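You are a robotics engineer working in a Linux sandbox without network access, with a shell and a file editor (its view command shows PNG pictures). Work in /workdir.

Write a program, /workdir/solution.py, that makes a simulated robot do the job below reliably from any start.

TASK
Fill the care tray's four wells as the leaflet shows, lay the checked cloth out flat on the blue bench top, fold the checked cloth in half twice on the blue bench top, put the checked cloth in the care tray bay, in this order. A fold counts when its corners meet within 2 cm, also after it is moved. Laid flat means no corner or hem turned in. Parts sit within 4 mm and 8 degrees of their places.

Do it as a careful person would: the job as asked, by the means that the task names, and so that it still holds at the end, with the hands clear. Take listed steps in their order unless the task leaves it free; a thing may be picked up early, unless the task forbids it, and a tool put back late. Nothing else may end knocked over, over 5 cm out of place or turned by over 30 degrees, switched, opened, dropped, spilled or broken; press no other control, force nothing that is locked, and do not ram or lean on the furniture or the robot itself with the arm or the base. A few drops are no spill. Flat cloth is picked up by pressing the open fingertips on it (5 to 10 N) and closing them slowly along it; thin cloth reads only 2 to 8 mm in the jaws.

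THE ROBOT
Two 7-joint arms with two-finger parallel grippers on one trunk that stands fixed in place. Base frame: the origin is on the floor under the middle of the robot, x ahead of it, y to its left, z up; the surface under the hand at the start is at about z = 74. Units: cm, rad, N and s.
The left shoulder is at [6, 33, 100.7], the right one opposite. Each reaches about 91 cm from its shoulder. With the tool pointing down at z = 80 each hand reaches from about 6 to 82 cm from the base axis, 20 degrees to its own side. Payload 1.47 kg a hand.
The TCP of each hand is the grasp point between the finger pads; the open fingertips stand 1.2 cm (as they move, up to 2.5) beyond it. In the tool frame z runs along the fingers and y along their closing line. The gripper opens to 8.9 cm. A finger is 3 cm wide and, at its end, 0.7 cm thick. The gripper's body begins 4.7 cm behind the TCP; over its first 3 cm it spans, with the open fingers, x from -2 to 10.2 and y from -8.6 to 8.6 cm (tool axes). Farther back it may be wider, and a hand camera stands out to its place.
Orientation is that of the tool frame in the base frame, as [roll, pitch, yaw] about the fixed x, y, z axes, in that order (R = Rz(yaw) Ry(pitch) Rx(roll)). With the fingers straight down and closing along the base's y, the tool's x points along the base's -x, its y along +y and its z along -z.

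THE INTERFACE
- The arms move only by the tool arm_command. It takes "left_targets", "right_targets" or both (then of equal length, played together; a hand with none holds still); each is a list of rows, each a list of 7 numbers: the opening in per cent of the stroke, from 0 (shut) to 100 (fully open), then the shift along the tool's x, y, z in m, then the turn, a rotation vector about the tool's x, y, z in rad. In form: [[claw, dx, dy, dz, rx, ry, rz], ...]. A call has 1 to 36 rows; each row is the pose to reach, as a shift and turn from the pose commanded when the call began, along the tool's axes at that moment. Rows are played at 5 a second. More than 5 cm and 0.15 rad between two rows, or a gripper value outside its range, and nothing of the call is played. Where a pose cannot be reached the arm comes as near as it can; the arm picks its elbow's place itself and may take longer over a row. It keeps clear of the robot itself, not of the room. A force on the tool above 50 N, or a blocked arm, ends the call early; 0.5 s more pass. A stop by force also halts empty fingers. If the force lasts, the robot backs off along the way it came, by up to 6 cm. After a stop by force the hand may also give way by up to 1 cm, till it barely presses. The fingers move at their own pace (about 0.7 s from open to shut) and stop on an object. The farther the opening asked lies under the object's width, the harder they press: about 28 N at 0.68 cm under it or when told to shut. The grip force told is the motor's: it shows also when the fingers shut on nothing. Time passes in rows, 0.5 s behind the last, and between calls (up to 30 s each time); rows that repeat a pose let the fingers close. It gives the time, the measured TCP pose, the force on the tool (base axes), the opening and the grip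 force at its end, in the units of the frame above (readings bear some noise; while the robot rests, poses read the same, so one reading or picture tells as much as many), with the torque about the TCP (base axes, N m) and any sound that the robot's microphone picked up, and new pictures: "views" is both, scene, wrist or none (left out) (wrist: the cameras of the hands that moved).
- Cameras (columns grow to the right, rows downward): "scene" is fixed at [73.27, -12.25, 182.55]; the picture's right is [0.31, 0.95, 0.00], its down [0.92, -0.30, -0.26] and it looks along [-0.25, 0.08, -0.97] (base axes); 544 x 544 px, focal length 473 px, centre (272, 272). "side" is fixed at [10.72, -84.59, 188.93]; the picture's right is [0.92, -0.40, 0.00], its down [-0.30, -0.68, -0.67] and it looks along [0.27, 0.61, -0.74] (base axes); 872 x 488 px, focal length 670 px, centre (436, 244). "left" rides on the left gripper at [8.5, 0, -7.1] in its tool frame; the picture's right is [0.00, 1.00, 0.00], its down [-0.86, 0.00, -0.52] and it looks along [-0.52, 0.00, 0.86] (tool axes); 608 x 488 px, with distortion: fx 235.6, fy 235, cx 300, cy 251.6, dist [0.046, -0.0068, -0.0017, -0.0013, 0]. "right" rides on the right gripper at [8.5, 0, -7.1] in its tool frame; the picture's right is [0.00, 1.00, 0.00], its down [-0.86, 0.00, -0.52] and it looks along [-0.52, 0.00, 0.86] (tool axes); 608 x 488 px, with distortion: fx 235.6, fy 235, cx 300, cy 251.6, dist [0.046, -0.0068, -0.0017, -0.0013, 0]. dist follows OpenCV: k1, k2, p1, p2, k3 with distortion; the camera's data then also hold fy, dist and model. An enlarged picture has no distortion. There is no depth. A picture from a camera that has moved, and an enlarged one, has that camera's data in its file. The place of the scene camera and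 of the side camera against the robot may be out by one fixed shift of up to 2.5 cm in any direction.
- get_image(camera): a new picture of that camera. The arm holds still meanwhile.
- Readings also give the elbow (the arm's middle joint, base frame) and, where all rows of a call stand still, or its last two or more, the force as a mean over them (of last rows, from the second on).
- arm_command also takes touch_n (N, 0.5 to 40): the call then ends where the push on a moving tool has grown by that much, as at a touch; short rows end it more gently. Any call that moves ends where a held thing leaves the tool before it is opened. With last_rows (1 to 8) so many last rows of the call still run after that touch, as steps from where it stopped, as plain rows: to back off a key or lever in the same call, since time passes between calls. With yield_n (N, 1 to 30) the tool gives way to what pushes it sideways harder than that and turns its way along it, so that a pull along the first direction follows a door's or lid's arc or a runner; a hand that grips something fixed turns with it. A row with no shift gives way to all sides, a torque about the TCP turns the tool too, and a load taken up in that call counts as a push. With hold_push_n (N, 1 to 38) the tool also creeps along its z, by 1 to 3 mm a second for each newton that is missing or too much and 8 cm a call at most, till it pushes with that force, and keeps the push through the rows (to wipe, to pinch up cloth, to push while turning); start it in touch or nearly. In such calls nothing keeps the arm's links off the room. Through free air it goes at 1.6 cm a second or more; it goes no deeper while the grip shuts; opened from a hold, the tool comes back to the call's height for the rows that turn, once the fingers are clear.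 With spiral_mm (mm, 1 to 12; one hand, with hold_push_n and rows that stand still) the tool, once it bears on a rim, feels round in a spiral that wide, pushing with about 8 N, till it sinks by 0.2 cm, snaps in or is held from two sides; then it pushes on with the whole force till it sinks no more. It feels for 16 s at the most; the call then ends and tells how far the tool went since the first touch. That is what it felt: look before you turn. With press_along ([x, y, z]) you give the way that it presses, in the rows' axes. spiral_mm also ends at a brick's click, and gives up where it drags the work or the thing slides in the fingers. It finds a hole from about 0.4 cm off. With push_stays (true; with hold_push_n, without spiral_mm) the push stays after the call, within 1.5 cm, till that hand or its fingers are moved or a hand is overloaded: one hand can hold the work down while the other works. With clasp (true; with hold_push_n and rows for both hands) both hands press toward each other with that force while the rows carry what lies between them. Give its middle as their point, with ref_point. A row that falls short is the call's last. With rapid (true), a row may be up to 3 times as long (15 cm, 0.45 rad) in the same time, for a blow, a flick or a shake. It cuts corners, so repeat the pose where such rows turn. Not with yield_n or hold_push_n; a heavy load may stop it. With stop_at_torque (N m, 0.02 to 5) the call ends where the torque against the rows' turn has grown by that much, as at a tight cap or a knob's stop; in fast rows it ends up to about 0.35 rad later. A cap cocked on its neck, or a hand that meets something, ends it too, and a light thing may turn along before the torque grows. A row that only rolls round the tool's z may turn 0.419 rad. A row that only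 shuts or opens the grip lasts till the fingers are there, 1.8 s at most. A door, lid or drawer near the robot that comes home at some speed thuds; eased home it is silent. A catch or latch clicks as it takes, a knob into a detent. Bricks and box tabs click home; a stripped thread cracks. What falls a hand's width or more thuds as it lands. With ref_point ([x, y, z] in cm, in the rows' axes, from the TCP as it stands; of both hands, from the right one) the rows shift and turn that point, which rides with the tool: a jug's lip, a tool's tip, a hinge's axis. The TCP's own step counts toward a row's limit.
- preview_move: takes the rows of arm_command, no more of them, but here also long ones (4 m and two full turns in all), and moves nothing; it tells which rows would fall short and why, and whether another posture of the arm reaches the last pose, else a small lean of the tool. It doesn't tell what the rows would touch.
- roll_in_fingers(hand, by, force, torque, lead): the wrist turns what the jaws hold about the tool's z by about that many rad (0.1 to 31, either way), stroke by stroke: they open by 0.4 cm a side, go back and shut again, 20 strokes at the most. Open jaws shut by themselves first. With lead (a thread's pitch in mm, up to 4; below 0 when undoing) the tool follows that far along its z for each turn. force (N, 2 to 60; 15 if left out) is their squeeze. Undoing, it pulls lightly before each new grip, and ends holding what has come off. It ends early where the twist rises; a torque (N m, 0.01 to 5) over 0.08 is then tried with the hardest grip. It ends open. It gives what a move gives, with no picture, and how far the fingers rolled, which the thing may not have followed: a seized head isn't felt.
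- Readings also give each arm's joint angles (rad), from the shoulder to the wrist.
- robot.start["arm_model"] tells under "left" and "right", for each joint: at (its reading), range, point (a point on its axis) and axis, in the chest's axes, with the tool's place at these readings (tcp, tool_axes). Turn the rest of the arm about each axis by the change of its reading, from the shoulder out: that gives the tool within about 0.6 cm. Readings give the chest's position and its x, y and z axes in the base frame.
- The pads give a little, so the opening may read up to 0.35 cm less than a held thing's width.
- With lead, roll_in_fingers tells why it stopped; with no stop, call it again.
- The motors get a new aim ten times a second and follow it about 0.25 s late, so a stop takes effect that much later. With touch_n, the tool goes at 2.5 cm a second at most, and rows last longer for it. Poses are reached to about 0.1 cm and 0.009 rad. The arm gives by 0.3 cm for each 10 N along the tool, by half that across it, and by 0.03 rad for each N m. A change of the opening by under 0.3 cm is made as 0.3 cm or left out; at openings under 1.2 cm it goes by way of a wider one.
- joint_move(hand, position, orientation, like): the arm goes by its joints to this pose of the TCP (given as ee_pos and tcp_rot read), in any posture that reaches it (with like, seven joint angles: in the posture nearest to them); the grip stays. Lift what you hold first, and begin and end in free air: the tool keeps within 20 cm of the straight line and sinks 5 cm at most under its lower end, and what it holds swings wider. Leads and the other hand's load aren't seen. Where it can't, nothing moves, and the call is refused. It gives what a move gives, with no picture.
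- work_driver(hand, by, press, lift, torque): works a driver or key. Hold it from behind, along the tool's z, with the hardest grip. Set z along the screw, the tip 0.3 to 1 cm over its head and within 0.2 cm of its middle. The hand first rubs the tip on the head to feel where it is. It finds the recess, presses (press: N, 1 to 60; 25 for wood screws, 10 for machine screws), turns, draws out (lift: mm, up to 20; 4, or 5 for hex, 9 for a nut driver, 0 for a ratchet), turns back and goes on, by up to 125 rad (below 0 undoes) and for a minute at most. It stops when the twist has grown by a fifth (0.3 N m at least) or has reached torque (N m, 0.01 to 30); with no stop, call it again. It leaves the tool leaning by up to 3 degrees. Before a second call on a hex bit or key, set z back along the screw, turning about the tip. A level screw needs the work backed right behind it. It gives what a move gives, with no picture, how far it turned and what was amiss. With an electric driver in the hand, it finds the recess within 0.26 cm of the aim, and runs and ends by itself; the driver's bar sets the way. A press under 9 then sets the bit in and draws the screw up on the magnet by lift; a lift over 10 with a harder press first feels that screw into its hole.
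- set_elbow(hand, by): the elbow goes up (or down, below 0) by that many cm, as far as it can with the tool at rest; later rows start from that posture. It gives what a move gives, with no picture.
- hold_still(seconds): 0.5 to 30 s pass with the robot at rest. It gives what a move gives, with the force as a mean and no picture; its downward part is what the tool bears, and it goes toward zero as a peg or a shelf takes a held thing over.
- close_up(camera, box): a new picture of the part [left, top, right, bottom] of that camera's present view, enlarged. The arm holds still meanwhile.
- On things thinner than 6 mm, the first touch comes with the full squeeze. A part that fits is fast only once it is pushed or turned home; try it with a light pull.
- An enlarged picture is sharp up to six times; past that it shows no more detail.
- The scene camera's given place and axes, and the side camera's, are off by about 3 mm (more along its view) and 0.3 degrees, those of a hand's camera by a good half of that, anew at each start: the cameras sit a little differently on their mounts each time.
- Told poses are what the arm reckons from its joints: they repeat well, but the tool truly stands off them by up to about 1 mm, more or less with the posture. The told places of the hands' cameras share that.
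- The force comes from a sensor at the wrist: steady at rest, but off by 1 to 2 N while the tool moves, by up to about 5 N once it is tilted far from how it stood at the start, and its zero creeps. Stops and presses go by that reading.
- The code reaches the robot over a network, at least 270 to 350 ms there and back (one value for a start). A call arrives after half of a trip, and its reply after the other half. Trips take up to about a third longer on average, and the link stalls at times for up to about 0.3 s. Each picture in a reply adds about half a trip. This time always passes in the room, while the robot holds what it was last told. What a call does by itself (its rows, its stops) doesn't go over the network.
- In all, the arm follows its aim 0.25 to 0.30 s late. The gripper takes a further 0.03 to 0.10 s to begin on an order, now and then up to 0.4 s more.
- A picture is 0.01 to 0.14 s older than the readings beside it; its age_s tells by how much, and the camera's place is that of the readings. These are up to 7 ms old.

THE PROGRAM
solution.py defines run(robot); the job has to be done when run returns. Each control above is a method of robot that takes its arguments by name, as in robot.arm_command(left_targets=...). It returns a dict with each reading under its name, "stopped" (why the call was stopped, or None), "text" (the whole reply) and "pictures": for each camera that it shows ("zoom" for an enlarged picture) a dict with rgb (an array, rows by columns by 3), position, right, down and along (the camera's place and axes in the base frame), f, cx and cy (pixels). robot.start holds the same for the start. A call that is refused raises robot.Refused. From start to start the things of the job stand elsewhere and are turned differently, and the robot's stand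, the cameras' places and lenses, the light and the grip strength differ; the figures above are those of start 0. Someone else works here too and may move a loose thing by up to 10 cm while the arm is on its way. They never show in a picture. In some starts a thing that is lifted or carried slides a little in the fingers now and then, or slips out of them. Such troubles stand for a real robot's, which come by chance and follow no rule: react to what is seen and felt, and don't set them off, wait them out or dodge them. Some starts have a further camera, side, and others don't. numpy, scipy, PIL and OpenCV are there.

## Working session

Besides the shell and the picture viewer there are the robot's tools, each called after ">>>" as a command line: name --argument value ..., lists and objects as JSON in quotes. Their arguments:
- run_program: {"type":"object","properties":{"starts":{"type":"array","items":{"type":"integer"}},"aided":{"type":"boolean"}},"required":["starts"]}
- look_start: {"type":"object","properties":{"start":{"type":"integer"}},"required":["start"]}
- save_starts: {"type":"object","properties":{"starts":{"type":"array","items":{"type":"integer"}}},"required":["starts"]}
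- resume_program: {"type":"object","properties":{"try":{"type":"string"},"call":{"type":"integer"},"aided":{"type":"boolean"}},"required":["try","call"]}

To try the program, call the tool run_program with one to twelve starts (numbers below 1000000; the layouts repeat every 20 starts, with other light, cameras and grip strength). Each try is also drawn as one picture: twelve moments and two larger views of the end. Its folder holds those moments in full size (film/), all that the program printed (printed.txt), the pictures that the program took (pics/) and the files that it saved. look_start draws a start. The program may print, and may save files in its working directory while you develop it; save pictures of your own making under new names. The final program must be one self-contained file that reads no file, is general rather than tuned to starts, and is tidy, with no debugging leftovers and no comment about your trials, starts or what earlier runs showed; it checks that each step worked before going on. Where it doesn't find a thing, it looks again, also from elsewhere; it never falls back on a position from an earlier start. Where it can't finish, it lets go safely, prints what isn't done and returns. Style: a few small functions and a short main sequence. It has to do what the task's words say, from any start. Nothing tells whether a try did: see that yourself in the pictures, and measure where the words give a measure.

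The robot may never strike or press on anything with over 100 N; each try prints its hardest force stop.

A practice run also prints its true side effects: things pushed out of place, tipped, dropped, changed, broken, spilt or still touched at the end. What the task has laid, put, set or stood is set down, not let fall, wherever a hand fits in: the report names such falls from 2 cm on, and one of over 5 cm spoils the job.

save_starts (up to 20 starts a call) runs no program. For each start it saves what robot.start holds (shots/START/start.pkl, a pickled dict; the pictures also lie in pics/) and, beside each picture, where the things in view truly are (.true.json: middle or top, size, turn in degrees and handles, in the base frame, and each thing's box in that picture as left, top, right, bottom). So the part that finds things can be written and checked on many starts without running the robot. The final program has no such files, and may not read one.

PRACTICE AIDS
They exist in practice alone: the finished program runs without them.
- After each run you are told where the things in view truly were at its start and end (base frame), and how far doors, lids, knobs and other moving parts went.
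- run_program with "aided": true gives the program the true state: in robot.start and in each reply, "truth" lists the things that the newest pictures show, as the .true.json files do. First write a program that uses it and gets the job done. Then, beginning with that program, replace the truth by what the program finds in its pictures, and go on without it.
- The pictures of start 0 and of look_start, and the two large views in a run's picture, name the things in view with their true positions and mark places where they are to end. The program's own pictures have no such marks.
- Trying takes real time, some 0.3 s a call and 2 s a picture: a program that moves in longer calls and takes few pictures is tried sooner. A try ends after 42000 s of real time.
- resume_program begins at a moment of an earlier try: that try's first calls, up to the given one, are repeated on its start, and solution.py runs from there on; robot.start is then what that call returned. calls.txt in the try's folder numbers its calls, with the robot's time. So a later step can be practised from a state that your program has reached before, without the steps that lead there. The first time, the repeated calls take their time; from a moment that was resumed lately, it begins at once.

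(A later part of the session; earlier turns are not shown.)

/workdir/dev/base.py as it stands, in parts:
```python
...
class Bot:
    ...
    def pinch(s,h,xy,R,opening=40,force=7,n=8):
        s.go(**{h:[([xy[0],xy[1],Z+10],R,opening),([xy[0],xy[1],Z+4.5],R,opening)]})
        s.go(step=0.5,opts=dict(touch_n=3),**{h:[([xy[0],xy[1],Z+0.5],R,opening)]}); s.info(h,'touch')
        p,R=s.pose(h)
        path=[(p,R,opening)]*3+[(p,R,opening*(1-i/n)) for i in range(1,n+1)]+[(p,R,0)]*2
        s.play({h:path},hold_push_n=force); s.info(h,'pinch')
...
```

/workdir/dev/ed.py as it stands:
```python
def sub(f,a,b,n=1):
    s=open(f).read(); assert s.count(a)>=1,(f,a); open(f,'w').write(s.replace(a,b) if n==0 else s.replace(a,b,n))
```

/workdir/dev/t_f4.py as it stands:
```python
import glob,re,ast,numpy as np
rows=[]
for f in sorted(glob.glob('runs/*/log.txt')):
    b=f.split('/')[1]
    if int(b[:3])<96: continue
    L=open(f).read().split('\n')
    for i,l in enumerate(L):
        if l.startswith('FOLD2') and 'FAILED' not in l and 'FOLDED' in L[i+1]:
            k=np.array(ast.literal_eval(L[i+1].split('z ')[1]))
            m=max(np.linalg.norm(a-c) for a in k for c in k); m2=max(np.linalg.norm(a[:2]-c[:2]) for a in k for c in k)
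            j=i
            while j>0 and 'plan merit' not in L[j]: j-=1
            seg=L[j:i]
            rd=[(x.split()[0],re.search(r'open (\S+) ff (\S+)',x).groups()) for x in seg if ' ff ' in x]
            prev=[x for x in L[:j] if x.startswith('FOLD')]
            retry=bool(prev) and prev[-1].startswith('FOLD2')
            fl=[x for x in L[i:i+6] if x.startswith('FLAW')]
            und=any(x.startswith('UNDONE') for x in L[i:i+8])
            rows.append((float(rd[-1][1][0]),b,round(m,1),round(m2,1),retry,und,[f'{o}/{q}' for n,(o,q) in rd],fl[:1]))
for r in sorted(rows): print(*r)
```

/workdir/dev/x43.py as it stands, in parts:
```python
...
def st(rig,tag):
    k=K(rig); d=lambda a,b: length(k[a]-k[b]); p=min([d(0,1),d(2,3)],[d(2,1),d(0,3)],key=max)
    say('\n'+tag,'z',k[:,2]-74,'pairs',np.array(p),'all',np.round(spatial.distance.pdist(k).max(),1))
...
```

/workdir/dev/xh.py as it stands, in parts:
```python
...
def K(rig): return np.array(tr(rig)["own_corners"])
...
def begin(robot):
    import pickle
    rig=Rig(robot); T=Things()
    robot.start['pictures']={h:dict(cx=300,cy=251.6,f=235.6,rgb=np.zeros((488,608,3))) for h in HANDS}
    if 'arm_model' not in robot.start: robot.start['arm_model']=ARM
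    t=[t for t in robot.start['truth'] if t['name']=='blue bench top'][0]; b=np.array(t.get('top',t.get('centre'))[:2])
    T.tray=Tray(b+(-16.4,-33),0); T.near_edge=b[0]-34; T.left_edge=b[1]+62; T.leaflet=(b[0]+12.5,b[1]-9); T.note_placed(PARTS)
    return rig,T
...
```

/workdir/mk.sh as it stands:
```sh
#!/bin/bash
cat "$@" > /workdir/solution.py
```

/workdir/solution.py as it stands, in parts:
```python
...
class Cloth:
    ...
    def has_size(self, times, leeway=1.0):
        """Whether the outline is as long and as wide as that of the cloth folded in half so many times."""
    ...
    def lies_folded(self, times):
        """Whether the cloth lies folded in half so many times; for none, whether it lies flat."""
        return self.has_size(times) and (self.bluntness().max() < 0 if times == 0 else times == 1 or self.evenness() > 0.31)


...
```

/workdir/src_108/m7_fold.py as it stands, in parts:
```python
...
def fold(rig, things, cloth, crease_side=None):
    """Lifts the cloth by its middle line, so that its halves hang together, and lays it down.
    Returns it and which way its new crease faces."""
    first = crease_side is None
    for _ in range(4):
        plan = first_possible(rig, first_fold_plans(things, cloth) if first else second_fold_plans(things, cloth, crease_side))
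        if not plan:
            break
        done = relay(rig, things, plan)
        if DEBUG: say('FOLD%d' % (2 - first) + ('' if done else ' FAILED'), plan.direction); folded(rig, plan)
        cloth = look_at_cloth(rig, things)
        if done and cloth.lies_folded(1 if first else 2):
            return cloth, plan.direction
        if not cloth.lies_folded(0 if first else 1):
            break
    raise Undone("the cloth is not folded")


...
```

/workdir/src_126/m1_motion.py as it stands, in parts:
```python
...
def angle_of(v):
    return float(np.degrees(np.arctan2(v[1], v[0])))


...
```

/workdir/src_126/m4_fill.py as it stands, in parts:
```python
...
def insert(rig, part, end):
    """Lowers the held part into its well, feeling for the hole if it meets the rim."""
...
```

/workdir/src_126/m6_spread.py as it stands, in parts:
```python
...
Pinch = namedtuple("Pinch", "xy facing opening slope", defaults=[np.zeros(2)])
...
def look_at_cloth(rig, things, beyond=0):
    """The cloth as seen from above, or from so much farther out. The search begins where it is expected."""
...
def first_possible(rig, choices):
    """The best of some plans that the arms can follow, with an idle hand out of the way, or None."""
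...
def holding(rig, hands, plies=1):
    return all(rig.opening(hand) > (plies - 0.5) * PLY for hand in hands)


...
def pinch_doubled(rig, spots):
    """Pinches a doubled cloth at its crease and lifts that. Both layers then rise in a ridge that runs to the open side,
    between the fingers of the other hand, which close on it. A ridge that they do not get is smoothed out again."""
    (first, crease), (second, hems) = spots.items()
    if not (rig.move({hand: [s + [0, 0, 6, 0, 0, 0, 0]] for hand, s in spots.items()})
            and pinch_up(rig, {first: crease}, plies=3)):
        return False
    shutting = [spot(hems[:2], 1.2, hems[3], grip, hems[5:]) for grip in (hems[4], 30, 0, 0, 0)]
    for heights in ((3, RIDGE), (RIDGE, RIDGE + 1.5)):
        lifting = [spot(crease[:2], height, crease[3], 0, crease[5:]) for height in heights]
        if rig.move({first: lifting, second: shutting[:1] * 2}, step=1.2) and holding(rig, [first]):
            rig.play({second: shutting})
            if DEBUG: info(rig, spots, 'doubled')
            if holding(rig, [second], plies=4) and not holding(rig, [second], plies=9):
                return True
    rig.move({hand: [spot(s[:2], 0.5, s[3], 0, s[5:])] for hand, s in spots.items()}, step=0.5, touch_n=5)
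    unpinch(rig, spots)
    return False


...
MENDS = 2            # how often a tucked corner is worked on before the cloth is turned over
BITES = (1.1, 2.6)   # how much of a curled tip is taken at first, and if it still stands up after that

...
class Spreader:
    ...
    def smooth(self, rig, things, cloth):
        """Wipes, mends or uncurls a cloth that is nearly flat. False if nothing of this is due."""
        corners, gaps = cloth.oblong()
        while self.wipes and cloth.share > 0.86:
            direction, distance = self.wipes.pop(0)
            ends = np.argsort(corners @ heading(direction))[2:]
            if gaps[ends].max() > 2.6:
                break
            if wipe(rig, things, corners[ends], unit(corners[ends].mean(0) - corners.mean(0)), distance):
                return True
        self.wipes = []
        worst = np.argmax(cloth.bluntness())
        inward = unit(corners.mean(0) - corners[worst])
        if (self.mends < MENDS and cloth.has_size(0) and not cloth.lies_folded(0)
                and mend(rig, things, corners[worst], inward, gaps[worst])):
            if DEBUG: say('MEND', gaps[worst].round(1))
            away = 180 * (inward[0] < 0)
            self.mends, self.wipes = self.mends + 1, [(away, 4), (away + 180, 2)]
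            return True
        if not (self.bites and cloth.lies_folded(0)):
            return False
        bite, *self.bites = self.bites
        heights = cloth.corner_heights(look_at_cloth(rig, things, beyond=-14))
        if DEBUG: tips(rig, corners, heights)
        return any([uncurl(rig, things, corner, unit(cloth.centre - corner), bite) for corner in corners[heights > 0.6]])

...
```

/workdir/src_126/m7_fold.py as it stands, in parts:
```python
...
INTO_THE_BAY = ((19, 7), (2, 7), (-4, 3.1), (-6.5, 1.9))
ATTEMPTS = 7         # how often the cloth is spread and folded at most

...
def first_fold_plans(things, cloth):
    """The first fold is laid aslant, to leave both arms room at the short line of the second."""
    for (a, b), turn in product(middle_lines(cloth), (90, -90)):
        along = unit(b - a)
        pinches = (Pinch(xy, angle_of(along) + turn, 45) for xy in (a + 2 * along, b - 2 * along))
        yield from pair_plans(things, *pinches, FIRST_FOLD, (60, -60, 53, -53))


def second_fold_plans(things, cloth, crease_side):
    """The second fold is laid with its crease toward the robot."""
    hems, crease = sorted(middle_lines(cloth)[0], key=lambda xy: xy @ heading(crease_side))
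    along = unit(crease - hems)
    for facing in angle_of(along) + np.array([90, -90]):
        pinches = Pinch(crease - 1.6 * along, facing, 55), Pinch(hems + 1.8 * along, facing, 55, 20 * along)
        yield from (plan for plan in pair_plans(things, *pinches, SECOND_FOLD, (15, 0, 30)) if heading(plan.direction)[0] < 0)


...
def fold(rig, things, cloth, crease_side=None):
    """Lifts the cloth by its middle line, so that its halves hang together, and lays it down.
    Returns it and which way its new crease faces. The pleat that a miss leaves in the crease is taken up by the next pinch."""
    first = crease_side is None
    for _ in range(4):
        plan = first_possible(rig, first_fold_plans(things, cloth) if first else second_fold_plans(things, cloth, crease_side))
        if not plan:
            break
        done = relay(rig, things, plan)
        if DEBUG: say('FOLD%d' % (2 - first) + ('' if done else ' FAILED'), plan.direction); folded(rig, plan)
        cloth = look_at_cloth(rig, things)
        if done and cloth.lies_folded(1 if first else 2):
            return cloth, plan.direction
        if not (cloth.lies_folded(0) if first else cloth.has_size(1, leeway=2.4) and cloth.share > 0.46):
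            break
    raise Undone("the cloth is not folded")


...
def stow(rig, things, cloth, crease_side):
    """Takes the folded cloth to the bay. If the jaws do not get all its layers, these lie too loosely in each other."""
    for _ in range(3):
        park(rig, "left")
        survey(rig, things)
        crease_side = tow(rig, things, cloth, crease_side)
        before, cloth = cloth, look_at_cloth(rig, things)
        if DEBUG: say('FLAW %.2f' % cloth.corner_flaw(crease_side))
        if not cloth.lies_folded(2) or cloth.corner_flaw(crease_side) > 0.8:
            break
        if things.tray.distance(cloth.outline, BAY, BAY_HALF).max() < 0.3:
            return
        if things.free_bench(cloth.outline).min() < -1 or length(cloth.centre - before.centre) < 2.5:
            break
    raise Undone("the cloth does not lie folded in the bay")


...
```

```bash
cd /workdir; cat dev/xb.sh dev/x43.py dev/x46.py dev/r.py dev/ed.py; cat dev/x44.py 2>/dev/null; for s in 204 206; do grep -A3 "^FOLD1" runs/126_start$s/log.txt | grep LOOK | head -1 | cut -c1-60; done; grep -h -B0 doubled runs/{096,103,107,126}_*/log.txt | awk '{print $5, $(NF-10)}' | grep -A1 -B2 -E "^(9\.[0-9]|8\.[0-9])," | tr '\n' ' '
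```

```text
#!/bin/bash
cd /workdir; ./mk.sh src/m[0-7]*.py dev/dbg.py dev/r.py dev/xh.py dev/xf.py "$@"
def cc(*a): pass
def st(rig,tag):
    k=K(rig); d=lambda a,b: length(k[a]-k[b]); p=min([d(0,1),d(2,3)],[d(2,1),d(0,3)],key=max)
    say('\n'+tag,'z',k[:,2]-74,'pairs',np.array(p),'all',np.round(spatial.distance.pdist(k).max(),1))
def go(robot,views=(),second=True,bay=False):
    rig,T=begin(robot); T.cloth=K(rig)[:,:2].mean(0); st(rig,'flat')
    for b in views: look_at_cloth(rig,T,beyond=b)
    cloth=look_at_cloth(rig,T)
    try:
        cloth,side=fold(rig,T,cloth); st(rig,'f1'); k=K(rig); r=turned(k[:,:2]-k[:,:2].mean(0),-side); say(r)
        if second:
            cloth,side=fold(rig,T,cloth,side); st(rig,'f2')
            if bay: stow(rig,T,cloth,side); st(rig,'bay')
    except Undone as e: st(rig,str(e))
def run(robot):
    rig,T=begin(robot); T.cloth=K(rig)[:,:2].mean(0); k0=K(rig)
    cloth=spread(rig,T); st(rig,'flat'); k=K(rig); say('short',np.array([47.5-length(k0[3,:2]-k0[1,:2]),47.5-length(k[3,:2]-k[1,:2])]))
ROUNDS=40
def sub(f,a,b,n=1):
    s=open(f).read(); assert s.count(a)>=1,(f,a); open(f,'w').write(s.replace(a,b) if n==0 else s.replace(a,b,n))
FIRST_FOLD = Laying(((-15, 20, 15), (-15, 17.5, 15), (-7, 8.5, 20), (4, 2.2, 25), (7.5, 1.4, 25)), ((-11, 17), (9, 17)), 14, 30)
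def run(robot): go(robot,bay=True)
LOOK call 212 t 521.3 area 51.6 true 0.51 [[75.8, 12.8, 74.3
LOOK call 173 t 408.1 area 51.5 true 0.52 [[36.8, 24.8, 74.2awk: cmd. line:1: (FILENAME=- FNR=3) fatal: attempt to access field -9
```

```bash
cd /workdir
python3 - <<'E'
import sys; sys.path.insert(0,'dev')
from ed import sub
f='src/m6_spread.py'
sub(f,'holding(rig, [second], plies=4) and','holding(rig, [second], plies=4.5) and')
sub(f,'BITES = (1.1, 2.6)   # how much of a curled tip is taken at first, and if it still stands up after that','BITES = (1.1, 2.6, 1.8)      # how much of a curled tip is taken, one after the other while it still stands up')
sub(f,'self.mends, self.wipes = self.mends + 1, [(away, 4), (away + 180, 2)]','self.mends, self.wipes, self.bites = self.mends + 1, [(away, 4), (away + 180, 2)], BITES')
f='src/m7_fold.py'
sub(f,'def second_fold_plans(things, cloth, crease_side):','def second_fold_plans(things, cloth, crease_side, inset):')
sub(f,'Pinch(crease - 1.6 * along, facing, 55)','Pinch(crease - inset * along, facing, 55)')
sub(f,'''    for _ in range(4):
        plan = first_possible(rig, first_fold_plans(things, cloth) if first else second_fold_plans(things, cloth, crease_side))
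''','''    for inset in CREASE_INSETS:
        choices = first_fold_plans(things, cloth) if first else second_fold_plans(things, cloth, crease_side, inset)
        plan = first_possible(rig, choices)
''')
sub(f,'ATTEMPTS = 7 ','CREASE_INSETS = (1.6, 1.1, 0.7, 1.3)      # how far inside the first crease it is pinched, one after the other\nATTEMPTS = 7 ')
E
cat dev/xh.py dev/xf.py | head -50
cat > dev/x47.py <<'E'
def run(robot):
    rig,T=begin(robot); T.cloth=K(rig)[:,:2].mean(0); k=K(rig)
    cloth=look_at_cloth(rig,T); side=angle_of(cloth.centre-k[:,:2].mean(0))
    try:
        cloth,side=fold(rig,T,cloth,side); st(rig,'f2')
    except Undone as e: st(rig,str(e))
E
dev/xb.sh dev/x43.py dev/x47.py
```

```text
ROUNDS=10
def K(rig): return np.array(tr(rig)["own_corners"])
np.set_printoptions(linewidth=200,suppress=True); _s=say
def say(*a): _s(*[np.round(x,1).tolist() if hasattr(x,"tolist") and x.dtype!=bool else x for x in a])
def peek(rig,h,box=(170,170,430,370)): rig.call('close_up',camera=h,box=list(box))
def begin(robot):
    import pickle
    rig=Rig(robot); T=Things()
    robot.start['pictures']={h:dict(cx=300,cy=251.6,f=235.6,rgb=np.zeros((488,608,3))) for h in HANDS}
    if 'arm_model' not in robot.start: robot.start['arm_model']=ARM
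    t=[t for t in robot.start['truth'] if t['name']=='blue bench top'][0]; b=np.array(t.get('top',t.get('centre'))[:2])
    T.tray=Tray(b+(-16.4,-33),0); T.near_edge=b[0]-34; T.left_edge=b[1]+62; T.leaflet=(b[0]+12.5,b[1]-9); T.note_placed(PARTS)
    return rig,T
ARM={'left': {'at': [0.69551, -0.24819, -0.24295, 2.03872, -0.06091, 1.34425, -2.66826], 'range': [[-3.05433, 3.05433], [-2.02458, 2.05949], [-3.05433, 3.05433], [-0.05236, 3.15905], [-3.05433, 3.05433], [-1.65806, 3.10669], [-3.05433, 3.05433]], 'point': [[6.0, 33.0, 0.0], [6.0, 33.0, 0.0], [0.47, 37.61, 28.4], [5.07, 35.42, 29.65], [36.54, 19.83, 29.51], [36.54, 19.83, 29.51], [43.31, 16.36, 19.81]], 'axis': [[0.0, 0.0, -1.0], [0.6408, 0.7677, 0.0], [0.1886, -0.1574, -0.9694], [0.443, 0.8946, -0.0591], [-0.8673, 0.4443, 0.2244], [0.456, 0.89, 0.0002], [-0.0002, -0.0001, 1.0]], 'slides': [False, False, False, False, False, False, False], 'tcp': [43.31, 16.36, 4.83], 'tool_axes': [[-1.0, 0.0001, -0.0002], [0.0001, 1.0, 0.0001], [0.0002, 0.0001, -1.0]]}, 'right': {'at': [1.44443, -0.39863, -0.86272, 2.06106, -0.30683, 1.35734, -2.45201], 'range': [[-3.05433, 3.05433], [-2.02458, 2.05949], [-3.05433, 3.05433], [-0.05236, 3.15905], [-3.05433, 3.05433], [-1.65806, 3.10669], [-3.05433, 3.05433]], 'point': [[6.0, -33.0, 0.0], [6.0, -33.0, 0.0], [4.57, -44.28, 27.0], [8.92, -41.66, 28.33], [37.45, -21.19, 28.31], [37.45, -21.19, 28.31], [43.32, -16.35, 18.62]], 'axis': [[0.0, 0.0, 1.0], [-0.992, 0.126, 0.0], [-0.0489, -0.385, 0.9216], [-0.557, 0.7764, 0.2948], [0.7544, 0.6215, -0.2113], [-0.6359, 0.7718, -0.0005], [0.0007, 0.0, -1.0]], 'slides': [False, False, False, False, False, False, False], 'tcp': [43.33, -16.35, 3.64], 'tool_axes': [[-1.0, 0.0004, -0.0007], [0.0004, 1.0, 0.0], [0.0007, 0.0, -1.0]]}}
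ROUNDS=30
G={}
def setup(robot):
    rig,T=begin(robot); k=K(rig); t=tr(rig); mid=np.array(t.get('centre',t.get('top'))[:2])
    T.cloth=mid; cloth=look_at_cloth(rig,T); k=K(rig)
    side=angle_of(cloth.centre-k[:,:2].mean(0))
    G.update(rig=rig,T=T,k0=k,cloth=cloth,side=side)
    return rig,T,cloth,side
def order(plan):
    k=G['k0']; (first,c),(second,h)=((hand,w[ONTO]) for hand,w in plan.ways.items())
    G['out']=out=unit(h[:2]-c[:2]); G['mid']=h[:2]
    turn=plan.ways[second][-1,3]-h[3]; lead=heading(plan.direction-turn); G['lead']=turned(out,90)*np.sign(turned(out,90)@lead)
    a=(k[:,:2]-h[:2])@G['lead']; low=list(np.argsort(-a)[:2]); up=list(np.argsort(a)[:2])
    G['low'],G['up']=low,up
def flat_state(tag):
    k=K(G['rig']); o=G['low']+G['up']; say(tag,np.abs((k[o,:2]-G['mid'])@G['lead']),(k[o,:2]-G['mid'])@G['out'],k[o,2]-74)
def fin_state(tag,plan):
    k=K(G['rig']); o=G['low']+G['up']; r=np.c_[turned(k[:,:2]-plan.middle,-plan.direction),k[:,2]-74][o]
    say(tag,r[:,0]-r[:,0].min(),r[:,1]-r[:,1].mean(),r[:,2],np.round(mism(k)[1],1))
def cc(rig,tag=''):
    k=K(rig); o=G['low']+G['up']; say('\n'+tag,k[o,2]-k[o,2].min(),round(k[o,2].min()-74,1))
def trial(robot,take,jitter=(0,0,0,0)):
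    global pinch_doubled
    rig,T,cloth,side=setup(robot)
    plan=first_possible(rig,second_fold_plans(T,cloth,side)); order(plan)
    for (hand,way),j in zip(plan.ways.items(),(jitter[:2],jitter[2:])): way[:UP+1,:2]+=j[0]*G['lead']+j[1]*G['out']
    flat_state('start')
    pinch_doubled=take
    ok=relay(rig,T,plan); fin_state('\nlaid %s'%ok,plan)
    return rig,T,plan
def pairs(tag):
    rig=G['rig']; k=K(rig); c=np.mean([rig.at(h)[:3] for h in HANDS],axis=0); o=G['low']+G['up']
    a,b=(rig.at(h)[:3] for h in G['hands']); u=unit(b-a); r=k[o]-[0,0,74]-b; al=r@u; d=np.linalg.norm(r-np.outer(al,u),axis=1)
    say('\n'+tag,d,al,round(rig.opening(G['hands'][1]),2),np.round(rig.now[G['hands'][1]+'_force'],1))
def widen(W,hand,out,by,down):
    w=W[hand]
```

>>> resume_program --try "126_start206" --call 173 --aided true

```text
start 206: the program ran to its end; ended at 514 s after 42 calls; force stops 0; side effects: none; picture: runs/127_start206/film.png
truly, at the start (base frame, cm): flax oil bottle middle [63.5, -37.0, 78.9], turned -154.0 degrees; wax tin middle [52.9, -11.5, 75.7], turned -103.0 degrees; scouring salt jar middle [65.8, -28.6, 77.5], turned -156.0 degrees; pot brush middle [60.6, -2.4, 77.5], turned -149.0 degrees; checked cloth middle [50.9, 31.3, 75.4], its own corners [[45.5, 31.2, 74.1], [42.0, 23.6, 74.7], [55.5, 34.8, 74.1], [51.1, 44.0, 74.1]], 30% lying open; blue bench top top [58.0, 0.0, 74.0], turned -90.0 degrees; care tray bay top [38.5, -33.0, 74.6], turned -90.0 degrees; care tray middle [41.6, -33.0, 75.4], turned -90.0 degrees
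truly, at the end (base frame, cm): flax oil bottle middle [52.5, -24.8, 80.3], turned -150.0 degrees; wax tin middle [52.4, -30.4, 77.1], turned -157.0 degrees; scouring salt jar middle [52.4, -35.8, 78.9], turned -101.0 degrees; pot brush middle [52.4, -41.2, 78.9], turned -148.0 degrees; checked cloth middle [45.4, 9.4, 74.4], its own corners [[48.8, 19.7, 74.1], [50.0, 19.1, 74.1], [50.5, 20.0, 74.6], [48.3, 20.1, 75.0]], 27% lying open; blue bench top top [58.0, 0.0, 74.0], turned -90.0 degrees; care tray bay top [38.5, -33.0, 74.6], turned -90.0 degrees
4: 52% (1.0) FOLD2 FAILED 195; 21: 50% (0.9) FOLD2 195; 42: 28% (2.2) 
the cloth is not folded z [0.1, 0.1, 0.6, 1.0] pairs [1.1, 1.1] all 2.2;
```

>>> resume_program --try "126_start204" --call 212 --aided true

```text
start 204: the program ran to its end; ended at 593 s after 25 calls; force stops 0; side effects: none; picture: runs/128_start204/film.png
truly, at the start (base frame, cm): flax oil bottle middle [72.5, -37.0, 78.9], turned 89.0 degrees; wax tin middle [75.0, -29.1, 75.7], turned 40.0 degrees; scouring salt jar middle [75.0, -15.7, 77.5], turned -99.0 degrees; pot brush middle [58.3, 4.4, 77.5], turned -80.0 degrees; checked cloth middle [55.7, 42.4, 75.8], its own corners [[52.4, 47.2, 74.1], [45.4, 43.4, 75.5], [62.3, 42.5, 74.1], [67.7, 47.9, 74.4]], 25% lying open; blue bench top top [68.0, 10.0, 74.0], turned -90.0 degrees; care tray bay top [48.5, -23.0, 74.6], turned -90.0 degrees; pizza box lid flap middle [55.0, -94.5, 74.1], turned to 0.0 degrees (shut 90.0, open 0.0)
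truly, at the end (base frame, cm): flax oil bottle middle [62.5, -14.7, 80.3], turned 93.0 degrees; wax tin middle [62.4, -20.3, 77.1], turned 87.0 degrees; scouring salt jar middle [62.5, -25.9, 78.9], turned -73.0 degrees; pot brush middle [62.5, -31.2, 78.9], turned -76.0 degrees; checked cloth middle [50.8, 16.0, 74.5], its own corners [[59.9, 8.5, 74.7], [60.1, 9.4, 74.3], [60.2, 9.7, 74.1], [58.5, 8.8, 74.1]], 26% lying open; blue bench top top [68.0, 10.0, 74.0], turned -90.0 degrees; care tray bay top [48.5, -23.0, 74.6], turned -90.0 degrees
truly, parts that move: pizza box lid flap turns from 90 (shut) to 0 (open) degrees: 0 at the start, 0 to 0 on the way, 0 at the end
4: 52% (0.8) FOLD2 195; 25: 27% (1.9) 
f2 z [0.7, 0.3, 0.1, 0.1] pairs [0.4, 1.6] all 1.9;
```

```bash
cd /workdir; for d in 127_start206 128_start204; do grep -v -E "preview" runs/$d/log.txt | sed -E 's/ F \[[^]]*\]//; s/ q \[.*//' | cut -c1-250; done
```

```text
LOOK call 4 t 412.1 area 51.8 true 0.52 [[36.8, 24.8, 74.2], [37.4, 24.0, 74.1], [66.4, 7.5, 74.3], [66.0, 8.0, 74.4]] sides [16.9 34.  16.6 34.4] gaps [0.1 0.1 0.5 0.6] mism 1.0 34.3 blunt [-0.8 -1.  -0.4 -0.4] even 0.43
  plan merit 0.4 [48.  9.] 195 {'right': [[45.0, 4.0, 240.0], [64.0, 6.0, 285.0], [42.0, 0.0, 285.0]], 'left': [[50.0, 14.0, 60.0], [61.0, 19.0, 105.0], [39.0, 13.0, 105.0]]}
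   pinch right [44.6, 3.7, 0.2, -119.4, 0.0, 0.3, 0.3] open 0.24 ff 21.4
FOLD2 FAILED 195
  FOLDED ahead/side/z [[7.5, -17.1, 0.2], [7.0, -16.4, 0.1], [-16.1, 7.0, 0.2], [-15.9, 6.4, 0.4]]
LOOK call 21 t 452.3 area 49.8 true 0.49 [[36.3, 23.6, 74.2], [37.0, 23.0, 74.1], [65.4, 6.4, 74.2], [65.0, 6.9, 74.4]] sides [17.  31.4 17.  33.8] gaps [0.1 0.1 1.1 1.1] mism 0.9 33.8 blunt [-0.7 -0.8  0.2  0.2] even 0.17
  plan merit 0.4 [48.  9.] 195 {'right': [[44.0, 3.0, 240.0], [64.0, 6.0, 285.0], [42.0, 0.0, 285.0]], 'left': [[50.0, 14.0, 60.0], [61.0, 20.0, 105.0], [38.0, 14.0, 105.0]]}
   pinch right [43.7, 2.7, 0.2, -119.9, 0.0, 0.3, 0.3] open 0.4 ff 26.8
   doubled right [43.6, 2.6, 7.4, -119.9, 0.0, 0.0, 0.1] open 0.4 ff 26.8
   doubled left [50.0, 13.6, 1.2, 60.1, 0.0, -10.1, -17.4] open 0.67 ff 19.8
    right [64.3, 6.2, 17.0, -74.7, 0.0, 14.3, 4.1] open 0.4 ff 26.8
    left [60.7, 19.7, 15.8, 104.8, 0.0, 14.3, 3.8] open 0.45 ff 26.8
FOLD2 195
  FOLDED ahead/side/z [[-3.5, -10.1, 0.1], [-4.5, -9.2, 0.1], [-5.3, -10.0, 0.6], [-3.2, -10.6, 1.0]]
LOOK call 42 t 512.9 area 28.2 true 0.27 [[48.8, 19.7, 74.1], [50.0, 19.1, 74.1], [50.5, 20.0, 74.6], [48.3, 20.1, 75.0]] sides [18.6 16.7 17.4 18.2] gaps [0.6 0.3 1.3 1.2] mism 1.0 2.2 blunt [-0.4 -0.8  1.   0.5] even 0.43

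the cloth is not folded z [0.1, 0.1, 0.6, 1.0] pairs [1.1, 1.1] all 2.2
LOOK call 4 t 525.3 area 51.7 true 0.51 [[75.8, 12.8, 74.3], [75.4, 12.7, 74.1], [45.9, -3.6, 74.1], [46.7, -3.8, 74.3]] sides [34.  16.6 33.8 17.2] gaps [0.9 0.6 0.2 0.3] mism 0.8 34.1 blunt [ 0.3 -0.2 -0.8 -0.6] even 0.43
  plan merit 1.3 [53. 18.] 195 {'left': [[54.0, 18.0, 118.0], [65.0, 28.0, 105.0], [43.0, 22.0, 105.0]], 'right': [[60.0, 7.0, 298.0], [69.0, 15.0, 285.0], [47.0, 9.0, 285.0]]}
   pinch left [53.9, 17.6, 0.2, 118.3, 0.0, -0.0, -0.1] open 0.6 ff 4.5
   doubled left [53.8, 17.6, 7.4, 118.3, 0.0, 0.2, 0.4] open 0.6 ff 4.2
   doubled right [59.5, 6.9, 1.2, -62.3, 0.0, -9.6, 17.9] open 0.68 ff 3.8
    left [65.4, 27.9, 17.0, 104.9, 0.0, 14.4, 3.9] open 0.6 ff 3.3
    right [69.1, 14.8, 15.7, -75.1, 0.0, 22.5, 10.0] open 0.48 ff 27.9
FOLD2 195
  FOLDED ahead/side/z [[-4.6, 10.5, 0.7], [-5.0, 9.7, 0.3], [-5.2, 9.5, 0.1], [-3.3, 9.9, 0.1]]
LOOK call 25 t 592.5 area 26.5 true 0.26 [[59.9, 8.5, 74.7], [60.1, 9.4, 74.3], [60.2, 9.7, 74.1], [58.5, 8.8, 74.1]] sides [17.2 16.8 17.1 17.2] gaps [0.1 0.1 0.4 0.1] mism 1.4 1.9 blunt [-1.1 -1.  -0.7 -0.9] even 0.43

f2 z [0.7, 0.3, 0.1, 0.1] pairs [0.4, 1.6] all 1.9
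```

```bash
cd /workdir; echo "CREASE_INSETS=(1.2,)" > dev/x48.py; dev/xb.sh dev/x43.py dev/x47.py dev/x48.py
```

```text
(no output)
```

>>> resume_program --try "126_start206" --call 173 --aided true

```text
start 206: the program ran to its end; ended at 452 s after 21 calls; force stops 0; side effects: none; picture: runs/129_start206/film.png
truly, at the start (base frame, cm): flax oil bottle middle [63.5, -37.0, 78.9], turned -154.0 degrees; wax tin middle [52.9, -11.5, 75.7], turned -103.0 degrees; scouring salt jar middle [65.8, -28.6, 77.5], turned -156.0 degrees; pot brush middle [60.6, -2.4, 77.5], turned -149.0 degrees; checked cloth middle [50.9, 31.3, 75.4], its own corners [[45.5, 31.2, 74.1], [42.0, 23.6, 74.7], [55.5, 34.8, 74.1], [51.1, 44.0, 74.1]], 30% lying open; blue bench top top [58.0, 0.0, 74.0], turned -90.0 degrees; care tray bay top [38.5, -33.0, 74.6], turned -90.0 degrees; care tray middle [41.6, -33.0, 75.4], turned -90.0 degrees
truly, at the end (base frame, cm): flax oil bottle middle [52.5, -24.8, 80.3], turned -150.0 degrees; wax tin middle [52.4, -30.4, 77.1], turned -157.0 degrees; scouring salt jar middle [52.4, -35.8, 78.9], turned -101.0 degrees; pot brush middle [52.4, -41.2, 78.9], turned -148.0 degrees; checked cloth middle [47.4, 8.4, 74.3], its own corners [[36.4, 23.5, 74.2], [37.0, 22.9, 74.1], [65.6, 5.8, 74.2], [65.2, 6.4, 74.4]], 50% lying open; blue bench top top [58.0, 0.0, 74.0], turned -90.0 degrees; care tray bay top [38.5, -33.0, 74.6], turned -90.0 degrees
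4: 52% (1.0) FOLD2 FAILED 195; 21: 50% (0.8) 
the cloth is not folded z [0.2, 0.1, 0.2, 0.4] pairs [0.9, 0.7] all 34.1;
```

>>> resume_program --try "126_start204" --call 212 --aided true

```text
start 204: the program ran to its end; ended at 585 s after 25 calls; force stops 0; side effects: none; picture: runs/130_start204/film.png
truly, at the start (base frame, cm): flax oil bottle middle [72.5, -37.0, 78.9], turned 89.0 degrees; wax tin middle [75.0, -29.1, 75.7], turned 40.0 degrees; scouring salt jar middle [75.0, -15.7, 77.5], turned -99.0 degrees; pot brush middle [58.3, 4.4, 77.5], turned -80.0 degrees; checked cloth middle [55.7, 42.4, 75.8], its own corners [[52.4, 47.2, 74.1], [45.4, 43.4, 75.5], [62.3, 42.5, 74.1], [67.7, 47.9, 74.4]], 25% lying open; blue bench top top [68.0, 10.0, 74.0], turned -90.0 degrees; care tray bay top [48.5, -23.0, 74.6], turned -90.0 degrees; pizza box lid flap middle [55.0, -94.5, 74.1], turned to 0.0 degrees (shut 90.0, open 0.0)
truly, at the end (base frame, cm): flax oil bottle middle [62.5, -14.7, 80.3], turned 93.0 degrees; wax tin middle [62.4, -20.3, 77.1], turned 87.0 degrees; scouring salt jar middle [62.5, -25.9, 78.9], turned -73.0 degrees; pot brush middle [62.5, -31.2, 78.9], turned -76.0 degrees; checked cloth middle [50.9, 15.8, 74.5], its own corners [[60.0, 8.6, 74.9], [60.2, 9.3, 74.3], [60.3, 9.5, 74.2], [58.5, 8.4, 74.1]], 26% lying open; blue bench top top [68.0, 10.0, 74.0], turned -90.0 degrees; care tray bay top [48.5, -23.0, 74.6], turned -90.0 degrees
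truly, parts that move: pizza box lid flap turns from 90 (shut) to 0 (open) degrees: 0 at the start, 0 to 0 on the way, 0 at the end
4: 52% (0.8) FOLD2 195; 25: 26% (2.1) 
f2 z [0.9, 0.3, 0.2, 0.1] pairs [0.2, 1.7] all 2.1;
```

```bash
cd /workdir; for d in 129_start206 130_start204; do grep -v -E "preview|LOOK|plan" runs/$d/log.txt | sed -E 's/ F \[[^]]*\]//; s/ q \[.*//' | cut -c1-250; done
```

```text
   pinch right [44.5, 3.3, 0.2, -119.4, 0.0, -0.1, -0.1] open 0.24 ff 21.5
FOLD2 FAILED 195
  FOLDED ahead/side/z [[7.5, -17.0, 0.2], [7.0, -16.3, 0.1], [-16.2, 7.6, 0.2], [-15.9, 7.0, 0.4]]

the cloth is not folded z [0.2, 0.1, 0.2, 0.4] pairs [0.9, 0.7] all 34.1
   pinch left [53.7, 17.9, 0.2, 118.1, 0.0, 0.2, -0.5] open 0.6 ff 3.9
   doubled left [53.6, 18.0, 7.4, 118.6, 0.0, -0.2, 0.2] open 0.6 ff 4.2
   doubled right [59.6, 7.0, 1.2, -62.3, 0.0, -9.3, 17.8] open 0.48 ff 27.9
    left [65.5, 28.1, 17.0, 105.2, 0.0, 14.7, 4.2] open 0.6 ff 3.3
    right [69.1, 14.7, 15.7, -75.3, 0.0, 22.0, 9.3] open 0.48 ff 27.6
FOLD2 195
  FOLDED ahead/side/z [[-4.7, 10.5, 0.9], [-5.1, 9.8, 0.3], [-5.2, 9.7, 0.2], [-3.2, 10.3, 0.1]]

f2 z [0.9, 0.3, 0.2, 0.1] pairs [0.2, 1.7] all 2.1
```

```bash
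cd /workdir; ls runs | tail -5; diff -r src src_126; cat > dev/x48.py <<'E'
CREASE_INSETS=(1.6,)
_pu=pinch_up
def pinch_up(rig, spots, plies=1, drift=(0, 0), push=6): return _pu(rig,spots,plies,drift,9.5)
E
dev/xb.sh dev/x43.py dev/x47.py dev/x48.py
```

```text
126_start214
127_start206
128_start204
129_start206
130_start204
diff -r src/m6_spread.py src_126/m6_spread.py
215c215
<             if holding(rig, [second], plies=4.5) and not holding(rig, [second], plies=9):
---
>             if holding(rig, [second], plies=4) and not holding(rig, [second], plies=9):
273c273
< BITES = (1.1, 2.6, 1.8)      # how much of a curled tip is taken, one after the other while it still stands up
---
> BITES = (1.1, 2.6)   # how much of a curled tip is taken at first, and if it still stands up after that
448c448
<             self.mends, self.wipes, self.bites = self.mends + 1, [(away, 4), (away + 180, 2)], BITES
---
>             self.mends, self.wipes = self.mends + 1, [(away, 4), (away + 180, 2)]
diff -r src/m7_fold.py src_126/m7_fold.py
7d6
< CREASE_INSETS = (1.6, 1.1, 0.7, 1.3)      # how far inside the first crease it is pinched, one after the other
26c25
< def second_fold_plans(things, cloth, crease_side, inset):
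---
> def second_fold_plans(things, cloth, crease_side):
31c30
<         pinches = Pinch(crease - inset * along, facing, 55), Pinch(hems + 1.8 * along, facing, 55, 20 * along)
---
>         pinches = Pinch(crease - 1.6 * along, facing, 55), Pinch(hems + 1.8 * along, facing, 55, 20 * along)
51,53c50,51
<     for inset in CREASE_INSETS:
<         choices = first_fold_plans(things, cloth) if first else second_fold_plans(things, cloth, crease_side, inset)
<         plan = first_possible(rig, choices)
---
>     for _ in range(4):
>         plan = first_possible(rig, first_fold_plans(things, cloth) if first else second_fold_plans(things, cloth, crease_side))
```

>>> resume_program --try "126_start206" --call 173 --aided true

```text
start 206: the program ran to its end; ended at 457 s after 21 calls; force stops 0; side effects: none; picture: runs/131_start206/film.png
truly, at the start (base frame, cm): flax oil bottle middle [63.5, -37.0, 78.9], turned -154.0 degrees; wax tin middle [52.9, -11.5, 75.7], turned -103.0 degrees; scouring salt jar middle [65.8, -28.6, 77.5], turned -156.0 degrees; pot brush middle [60.6, -2.4, 77.5], turned -149.0 degrees; checked cloth middle [50.9, 31.3, 75.4], its own corners [[45.5, 31.2, 74.1], [42.0, 23.6, 74.7], [55.5, 34.8, 74.1], [51.1, 44.0, 74.1]], 30% lying open; blue bench top top [58.0, 0.0, 74.0], turned -90.0 degrees; care tray bay top [38.5, -33.0, 74.6], turned -90.0 degrees; care tray middle [41.6, -33.0, 75.4], turned -90.0 degrees
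truly, at the end (base frame, cm): flax oil bottle middle [52.5, -24.8, 80.3], turned -150.0 degrees; wax tin middle [52.4, -30.4, 77.1], turned -157.0 degrees; scouring salt jar middle [52.4, -35.8, 78.9], turned -101.0 degrees; pot brush middle [52.4, -41.2, 78.9], turned -148.0 degrees; checked cloth middle [47.0, 8.6, 74.4], its own corners [[36.7, 23.8, 74.1], [37.4, 23.1, 74.1], [64.9, 6.8, 74.2], [64.5, 7.3, 74.4]], 49% lying open; blue bench top top [58.0, 0.0, 74.0], turned -90.0 degrees; care tray bay top [38.5, -33.0, 74.6], turned -90.0 degrees
4: 52% (1.0) FOLD2 FAILED 195; 21: 49% (1.0) 
the cloth is not folded z [0.1, 0.1, 0.2, 0.4] pairs [1.0, 0.7] all 32.9;
```

```bash
cd /workdir; for d in $(ls runs | tail -1); do grep -v -E "preview|LOOK|plan" runs/$d/log.txt | sed -E 's/ F \[[^]]*\]//; s/ q \[.*//' | cut -c1-250; done
```

```text
   pinch right [44.8, 3.9, 0.2, -119.8, 0.0, 0.6, 0.2] open 0.29 ff 10.7
FOLD2 FAILED 195
  FOLDED ahead/side/z [[7.1, -17.2, 0.1], [6.6, -16.4, 0.1], [-15.8, 6.5, 0.2], [-15.5, 5.9, 0.4]]

the cloth is not folded z [0.1, 0.1, 0.2, 0.4] pairs [1.0, 0.7] all 32.9
```

```bash
cd /workdir; cat > dev/x48.py <<'E'
CREASE_INSETS=(1.6,)
E
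dev/xb.sh dev/x43.py dev/x47.py dev/x48.py; sed -i 's/Pinch(crease - inset \* along, facing, 55)/Pinch(crease - inset * along, facing, 64)/' solution.py; grep -c "facing, 64" solution.py
```

```text
1
```

>>> resume_program --try "126_start206" --call 173 --aided true

```text
start 206: the program crashed; ended at 456 s after 17 calls; force stops 0; side effects: oiling cloth is still touched; picture: runs/132_start206/film.png
truly, at the start (base frame, cm): flax oil bottle middle [63.5, -37.0, 78.9], turned -154.0 degrees; wax tin middle [52.9, -11.5, 75.7], turned -103.0 degrees; scouring salt jar middle [65.8, -28.6, 77.5], turned -156.0 degrees; pot brush middle [60.6, -2.4, 77.5], turned -149.0 degrees; checked cloth middle [50.9, 31.3, 75.4], its own corners [[45.5, 31.2, 74.1], [42.0, 23.6, 74.7], [55.5, 34.8, 74.1], [51.1, 44.0, 74.1]], 30% lying open; blue bench top top [58.0, 0.0, 74.0], turned -90.0 degrees; care tray bay top [38.5, -33.0, 74.6], turned -90.0 degrees; care tray middle [41.6, -33.0, 75.4], turned -90.0 degrees
truly, at the end (base frame, cm): flax oil bottle middle [52.5, -24.8, 80.3], turned -150.0 degrees; wax tin middle [52.4, -30.4, 77.1], turned -157.0 degrees; scouring salt jar middle [52.4, -35.8, 78.9], turned -101.0 degrees; pot brush middle [52.4, -41.2, 78.9], turned -148.0 degrees; checked cloth middle [46.8, 8.3, 75.1], its own corners [[40.2, 19.8, 74.2], [40.2, 19.3, 74.1], [60.3, 8.1, 74.2], [59.4, 9.3, 74.6]], 32% lying open; blue bench top top [58.0, 0.0, 74.0], turned -90.0 degrees; care tray bay top [38.5, -33.0, 74.6], turned -90.0 degrees; care tray middle [41.6, -33.0, 75.4], turned -90.0 degrees
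4: 52% (1.0) Traceback (most recent call last):
  File "<frozen runpy>", line 203, in _run_module_as_main
  File "<frozen runpy>", line 88, in _run_code
  File "solution.py", line 1774, in run
    cloth,side=fold(rig,T,cloth,side); st(rig,'f2')
               ~~~~^^^^^^^^^^^^^^^^^^
  File "solution.py", line 1538, in fold
    done = relay(rig, things, plan)
  File "solution.py", line 1242, in relay
    if not take(rig, {hand: way[ONTO] for hand, way in ways.items()}):
           ~~~~^^^^^^^^^^^^^^^^^^^^^^^^^^^^^^^^^^^^^^^^^^^^^^^^^^^^^^
  File "solution.py", line 1210, in pinch_doubled
    unpinch(rig, spots)
    ~~~~~~~^^^^^^^^^^^^
  File "solution.py", line 1176, in unpinch
    rig.play({hand: path[:2:-1] for hand, path in closing(rig, spots, drift).items()}, hold_push_n=4)
    ~~~~~~~~^^^^^^^^^^^^^^^^^^^^^^^^^^^^^^^^^^^^^^^^^^^^^^^^^^^^^^^^^^^^^^^^^^^^^^^^^^^^^^^^^^^^^^^^^
  File "solution.py", line 190, in play
    if self.call("arm_command", **self.rows(piece), **options)["stopped"]:
       ~~~~~~~~~^^^^^^^^^^^^^^^^^^^^^^^^^^^^^^^^^^^^^^^^^^^^^^
  File "solution.py", line 1659, in _dbg_call
    _n[0]+=1; r=_call(self,control,**a)
                ~~~~~^^^^^^^^^^^^^^^^^^
  File "solution.py", line 144, in call
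    reply = getattr(self.robot, control)(**arguments)
           ~~~~~~~~~~~~^^
Refused: give rows for one hand, or as many for the one as for the other
```

>>> resume_program --try "126_start204" --call 212 --aided true

```text
start 204: the program ran to its end; ended at 586 s after 25 calls; force stops 0; side effects: none; picture: runs/133_start204/film.png
truly, at the start (base frame, cm): flax oil bottle middle [72.5, -37.0, 78.9], turned 89.0 degrees; wax tin middle [75.0, -29.1, 75.7], turned 40.0 degrees; scouring salt jar middle [75.0, -15.7, 77.5], turned -99.0 degrees; pot brush middle [58.3, 4.4, 77.5], turned -80.0 degrees; checked cloth middle [55.7, 42.4, 75.8], its own corners [[52.4, 47.2, 74.1], [45.4, 43.4, 75.5], [62.3, 42.5, 74.1], [67.7, 47.9, 74.4]], 25% lying open; blue bench top top [68.0, 10.0, 74.0], turned -90.0 degrees; care tray bay top [48.5, -23.0, 74.6], turned -90.0 degrees; pizza box lid flap middle [55.0, -94.5, 74.1], turned to 0.0 degrees (shut 90.0, open 0.0)
truly, at the end (base frame, cm): flax oil bottle middle [62.5, -14.7, 80.3], turned 93.0 degrees; wax tin middle [62.4, -20.3, 77.1], turned 87.0 degrees; scouring salt jar middle [62.5, -25.9, 78.9], turned -73.0 degrees; pot brush middle [62.5, -31.2, 78.9], turned -76.0 degrees; checked cloth middle [49.9, 15.6, 74.7], its own corners [[58.9, 8.1, 74.8], [59.0, 9.3, 74.3], [58.8, 8.8, 74.3], [57.6, 8.4, 74.1]], 26% lying open; blue bench top top [68.0, 10.0, 74.0], turned -90.0 degrees; care tray bay top [48.5, -23.0, 74.6], turned -90.0 degrees
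truly, parts that move: pizza box lid flap turns from 90 (shut) to 0 (open) degrees: 0 at the start, 0 to 0 on the way, 0 at the end
4: 52% (0.8) FOLD2 195; 25: 26% (1.7) 
f2 z [0.8, 0.3, 0.3, 0.1] pairs [1.3, 1.3] all 1.7;
```

```bash
cd /workdir; for d in $(ls runs | tail -2); do grep -v -E "preview|LOOK|plan" runs/$d/log.txt | sed -E 's/ F \[[^]]*\]//; s/ q \[.*//' | cut -c1-250; done
```

```text
   pinch right [44.6, 3.7, 0.2, -119.6, 0.0, -0.2, -0.2] open 0.4 ff 26.8
   doubled right [44.5, 3.5, 7.3, -119.5, 0.0, 0.2, 0.2] open 0.4 ff 26.8
   doubled left [50.5, 14.0, 1.2, 60.5, 0.0, -9.8, -17.6] open 1.15 ff 25.8
   doubled right [44.6, 3.7, 9.0, -120.0, 0.0, 0.1, -0.4] open 0.4 ff 27.2
   doubled left [50.5, 14.0, 1.2, 60.0, 0.0, -10.0, -17.5] open 0.45 ff 26.6
   STOP call 16 t=455.9 stopped in row 17 (left hand): the force on the tool changed by as much as was asked; the 
   pinch left [53.8, 17.6, 0.2, 118.5, 0.0, -0.1, -0.2] open 0.4 ff 28.2
   doubled left [53.9, 17.6, 7.4, 118.1, 0.0, -0.1, -0.2] open 0.4 ff 28.2
   doubled right [59.4, 6.9, 1.1, -61.5, 0.0, -9.5, 17.7] open 0.56 ff 17.8
    left [65.5, 28.0, 17.0, 105.0, 0.0, 14.5, 4.1] open 0.4 ff 27.7
    right [69.0, 14.8, 15.7, -75.0, 0.0, 22.7, 10.1] open 0.52 ff 17.4
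FOLD2 195
  FOLDED ahead/side/z [[-3.5, 10.7, 0.8], [-3.9, 9.5, 0.3], [-3.6, 10.0, 0.3], [-2.3, 10.0, 0.1]]

f2 z [0.8, 0.3, 0.3, 0.1] pairs [1.3, 1.3] all 1.7
```

```bash
cd /workdir; python3 - <<'E'
import sys; sys.path.insert(0,'dev')
from ed import sub
f='src/m7_fold.py'
sub(f,'def second_fold_plans(things, cloth, crease_side, inset):','def second_fold_plans(things, cloth, crease_side):')
sub(f,'Pinch(crease - inset * along, facing, 55)','Pinch(crease - 1.6 * along, facing, 55)')
sub(f,'''    for inset in CREASE_INSETS:
        choices = first_fold_plans(things, cloth) if first else second_fold_plans(things, cloth, crease_side, inset)
        plan = first_possible(rig, choices)
''','''    for _ in range(3):
        plan = first_possible(rig, first_fold_plans(things, cloth) if first else second_fold_plans(things, cloth, crease_side))
''')
sub(f,'CREASE_INSETS = (1.6, 1.1, 0.7, 1.3)      # how far inside the first crease it is pinched, one after the other\n','')
sub(f,' The pleat that a miss leaves in the crease is taken up by the next pinch.','')
sub(f,'if not (cloth.lies_folded(0) if first else cloth.has_size(1, leeway=2.4) and cloth.share > 0.46):','if not cloth.lies_folded(0 if first else 1):')
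E
diff src/m7_fold.py src_108/m7_fold.py
dev/xb.sh dev/x43.py dev/x47.py; sed -i 's/if holding(rig, \[second\], plies=4.5) and/if heights[0] > 3 and holding(rig, [second], plies=4) and/' solution.py; grep -c "heights\[0\] > 3" solution.py
```

```text
50c50
<     for _ in range(3):
---
>     for _ in range(4):
124c124
<             if flaw > 0.62 and attempt < ATTEMPTS - 1:
---
>             if flaw > 0.6 + 0.12 * attempt:
1
```

>>> resume_program --try "126_start204" --call 212 --aided true

```text
start 204: the program ran to its end; ended at 598 s after 27 calls; force stops 0; side effects: none; picture: runs/134_start204/film.png
truly, at the start (base frame, cm): flax oil bottle middle [72.5, -37.0, 78.9], turned 89.0 degrees; wax tin middle [75.0, -29.1, 75.7], turned 40.0 degrees; scouring salt jar middle [75.0, -15.7, 77.5], turned -99.0 degrees; pot brush middle [58.3, 4.4, 77.5], turned -80.0 degrees; checked cloth middle [55.7, 42.4, 75.8], its own corners [[52.4, 47.2, 74.1], [45.4, 43.4, 75.5], [62.3, 42.5, 74.1], [67.7, 47.9, 74.4]], 25% lying open; blue bench top top [68.0, 10.0, 74.0], turned -90.0 degrees; care tray bay top [48.5, -23.0, 74.6], turned -90.0 degrees; pizza box lid flap middle [55.0, -94.5, 74.1], turned to 0.0 degrees (shut 90.0, open 0.0)
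truly, at the end (base frame, cm): flax oil bottle middle [62.5, -14.7, 80.3], turned 93.0 degrees; wax tin middle [62.4, -20.3, 77.1], turned 87.0 degrees; scouring salt jar middle [62.5, -25.9, 78.9], turned -73.0 degrees; pot brush middle [62.5, -31.2, 78.9], turned -76.0 degrees; checked cloth middle [49.0, 15.3, 74.7], its own corners [[57.4, 7.7, 74.6], [57.2, 8.1, 74.4], [57.0, 8.1, 74.2], [56.1, 8.3, 74.1]], 25% lying open; blue bench top top [68.0, 10.0, 74.0], turned -90.0 degrees; care tray bay top [48.5, -23.0, 74.6], turned -90.0 degrees
truly, parts that move: pizza box lid flap turns from 90 (shut) to 0 (open) degrees: 0 at the start, 0 to 0 on the way, 0 at the end
4: 52% (0.8) FOLD2 195; 27: 26% (1.4) 
f2 z [0.6, 0.4, 0.2, 0.1] pairs [0.5, 0.9] all 1.5;
```

```bash
cd /workdir; for d in $(ls runs | tail -1); do grep -v -E "preview|LOOK|plan" runs/$d/log.txt | sed -E 's/ F \[[^]]*\]//; s/ q \[.*//' | cut -c1-250; done
```

```text
   pinch left [53.9, 17.6, 0.2, 118.4, 0.0, 0.3, 0.1] open 0.44 ff 28.1
   doubled left [53.8, 17.6, 7.4, 118.0, 0.0, -0.2, 0.0] open 0.44 ff 28.0
   doubled right [59.6, 6.9, 1.2, -61.8, 0.0, -9.3, 17.2] open 0.56 ff 17.0
   doubled left [53.8, 17.5, 9.0, 118.0, 0.0, -0.2, 0.0] open 0.44 ff 28.2
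   doubled right [59.5, 7.0, 1.2, -62.2, 0.0, -9.7, 17.6] open 0.52 ff 5.3
    left [65.4, 27.9, 17.0, 104.9, 0.0, 14.3, 3.9] open 0.44 ff 28.3
    right [69.1, 14.8, 15.9, -75.3, 0.0, 22.7, 9.9] open 0.52 ff 5.2
FOLD2 195
  FOLDED ahead/side/z [[-2.0, 10.7, 0.6], [-1.9, 10.2, 0.4], [-1.7, 10.2, 0.2], [-0.9, 9.8, 0.1]]

f2 z [0.6, 0.4, 0.2, 0.1] pairs [0.5, 0.9] all 1.5
```

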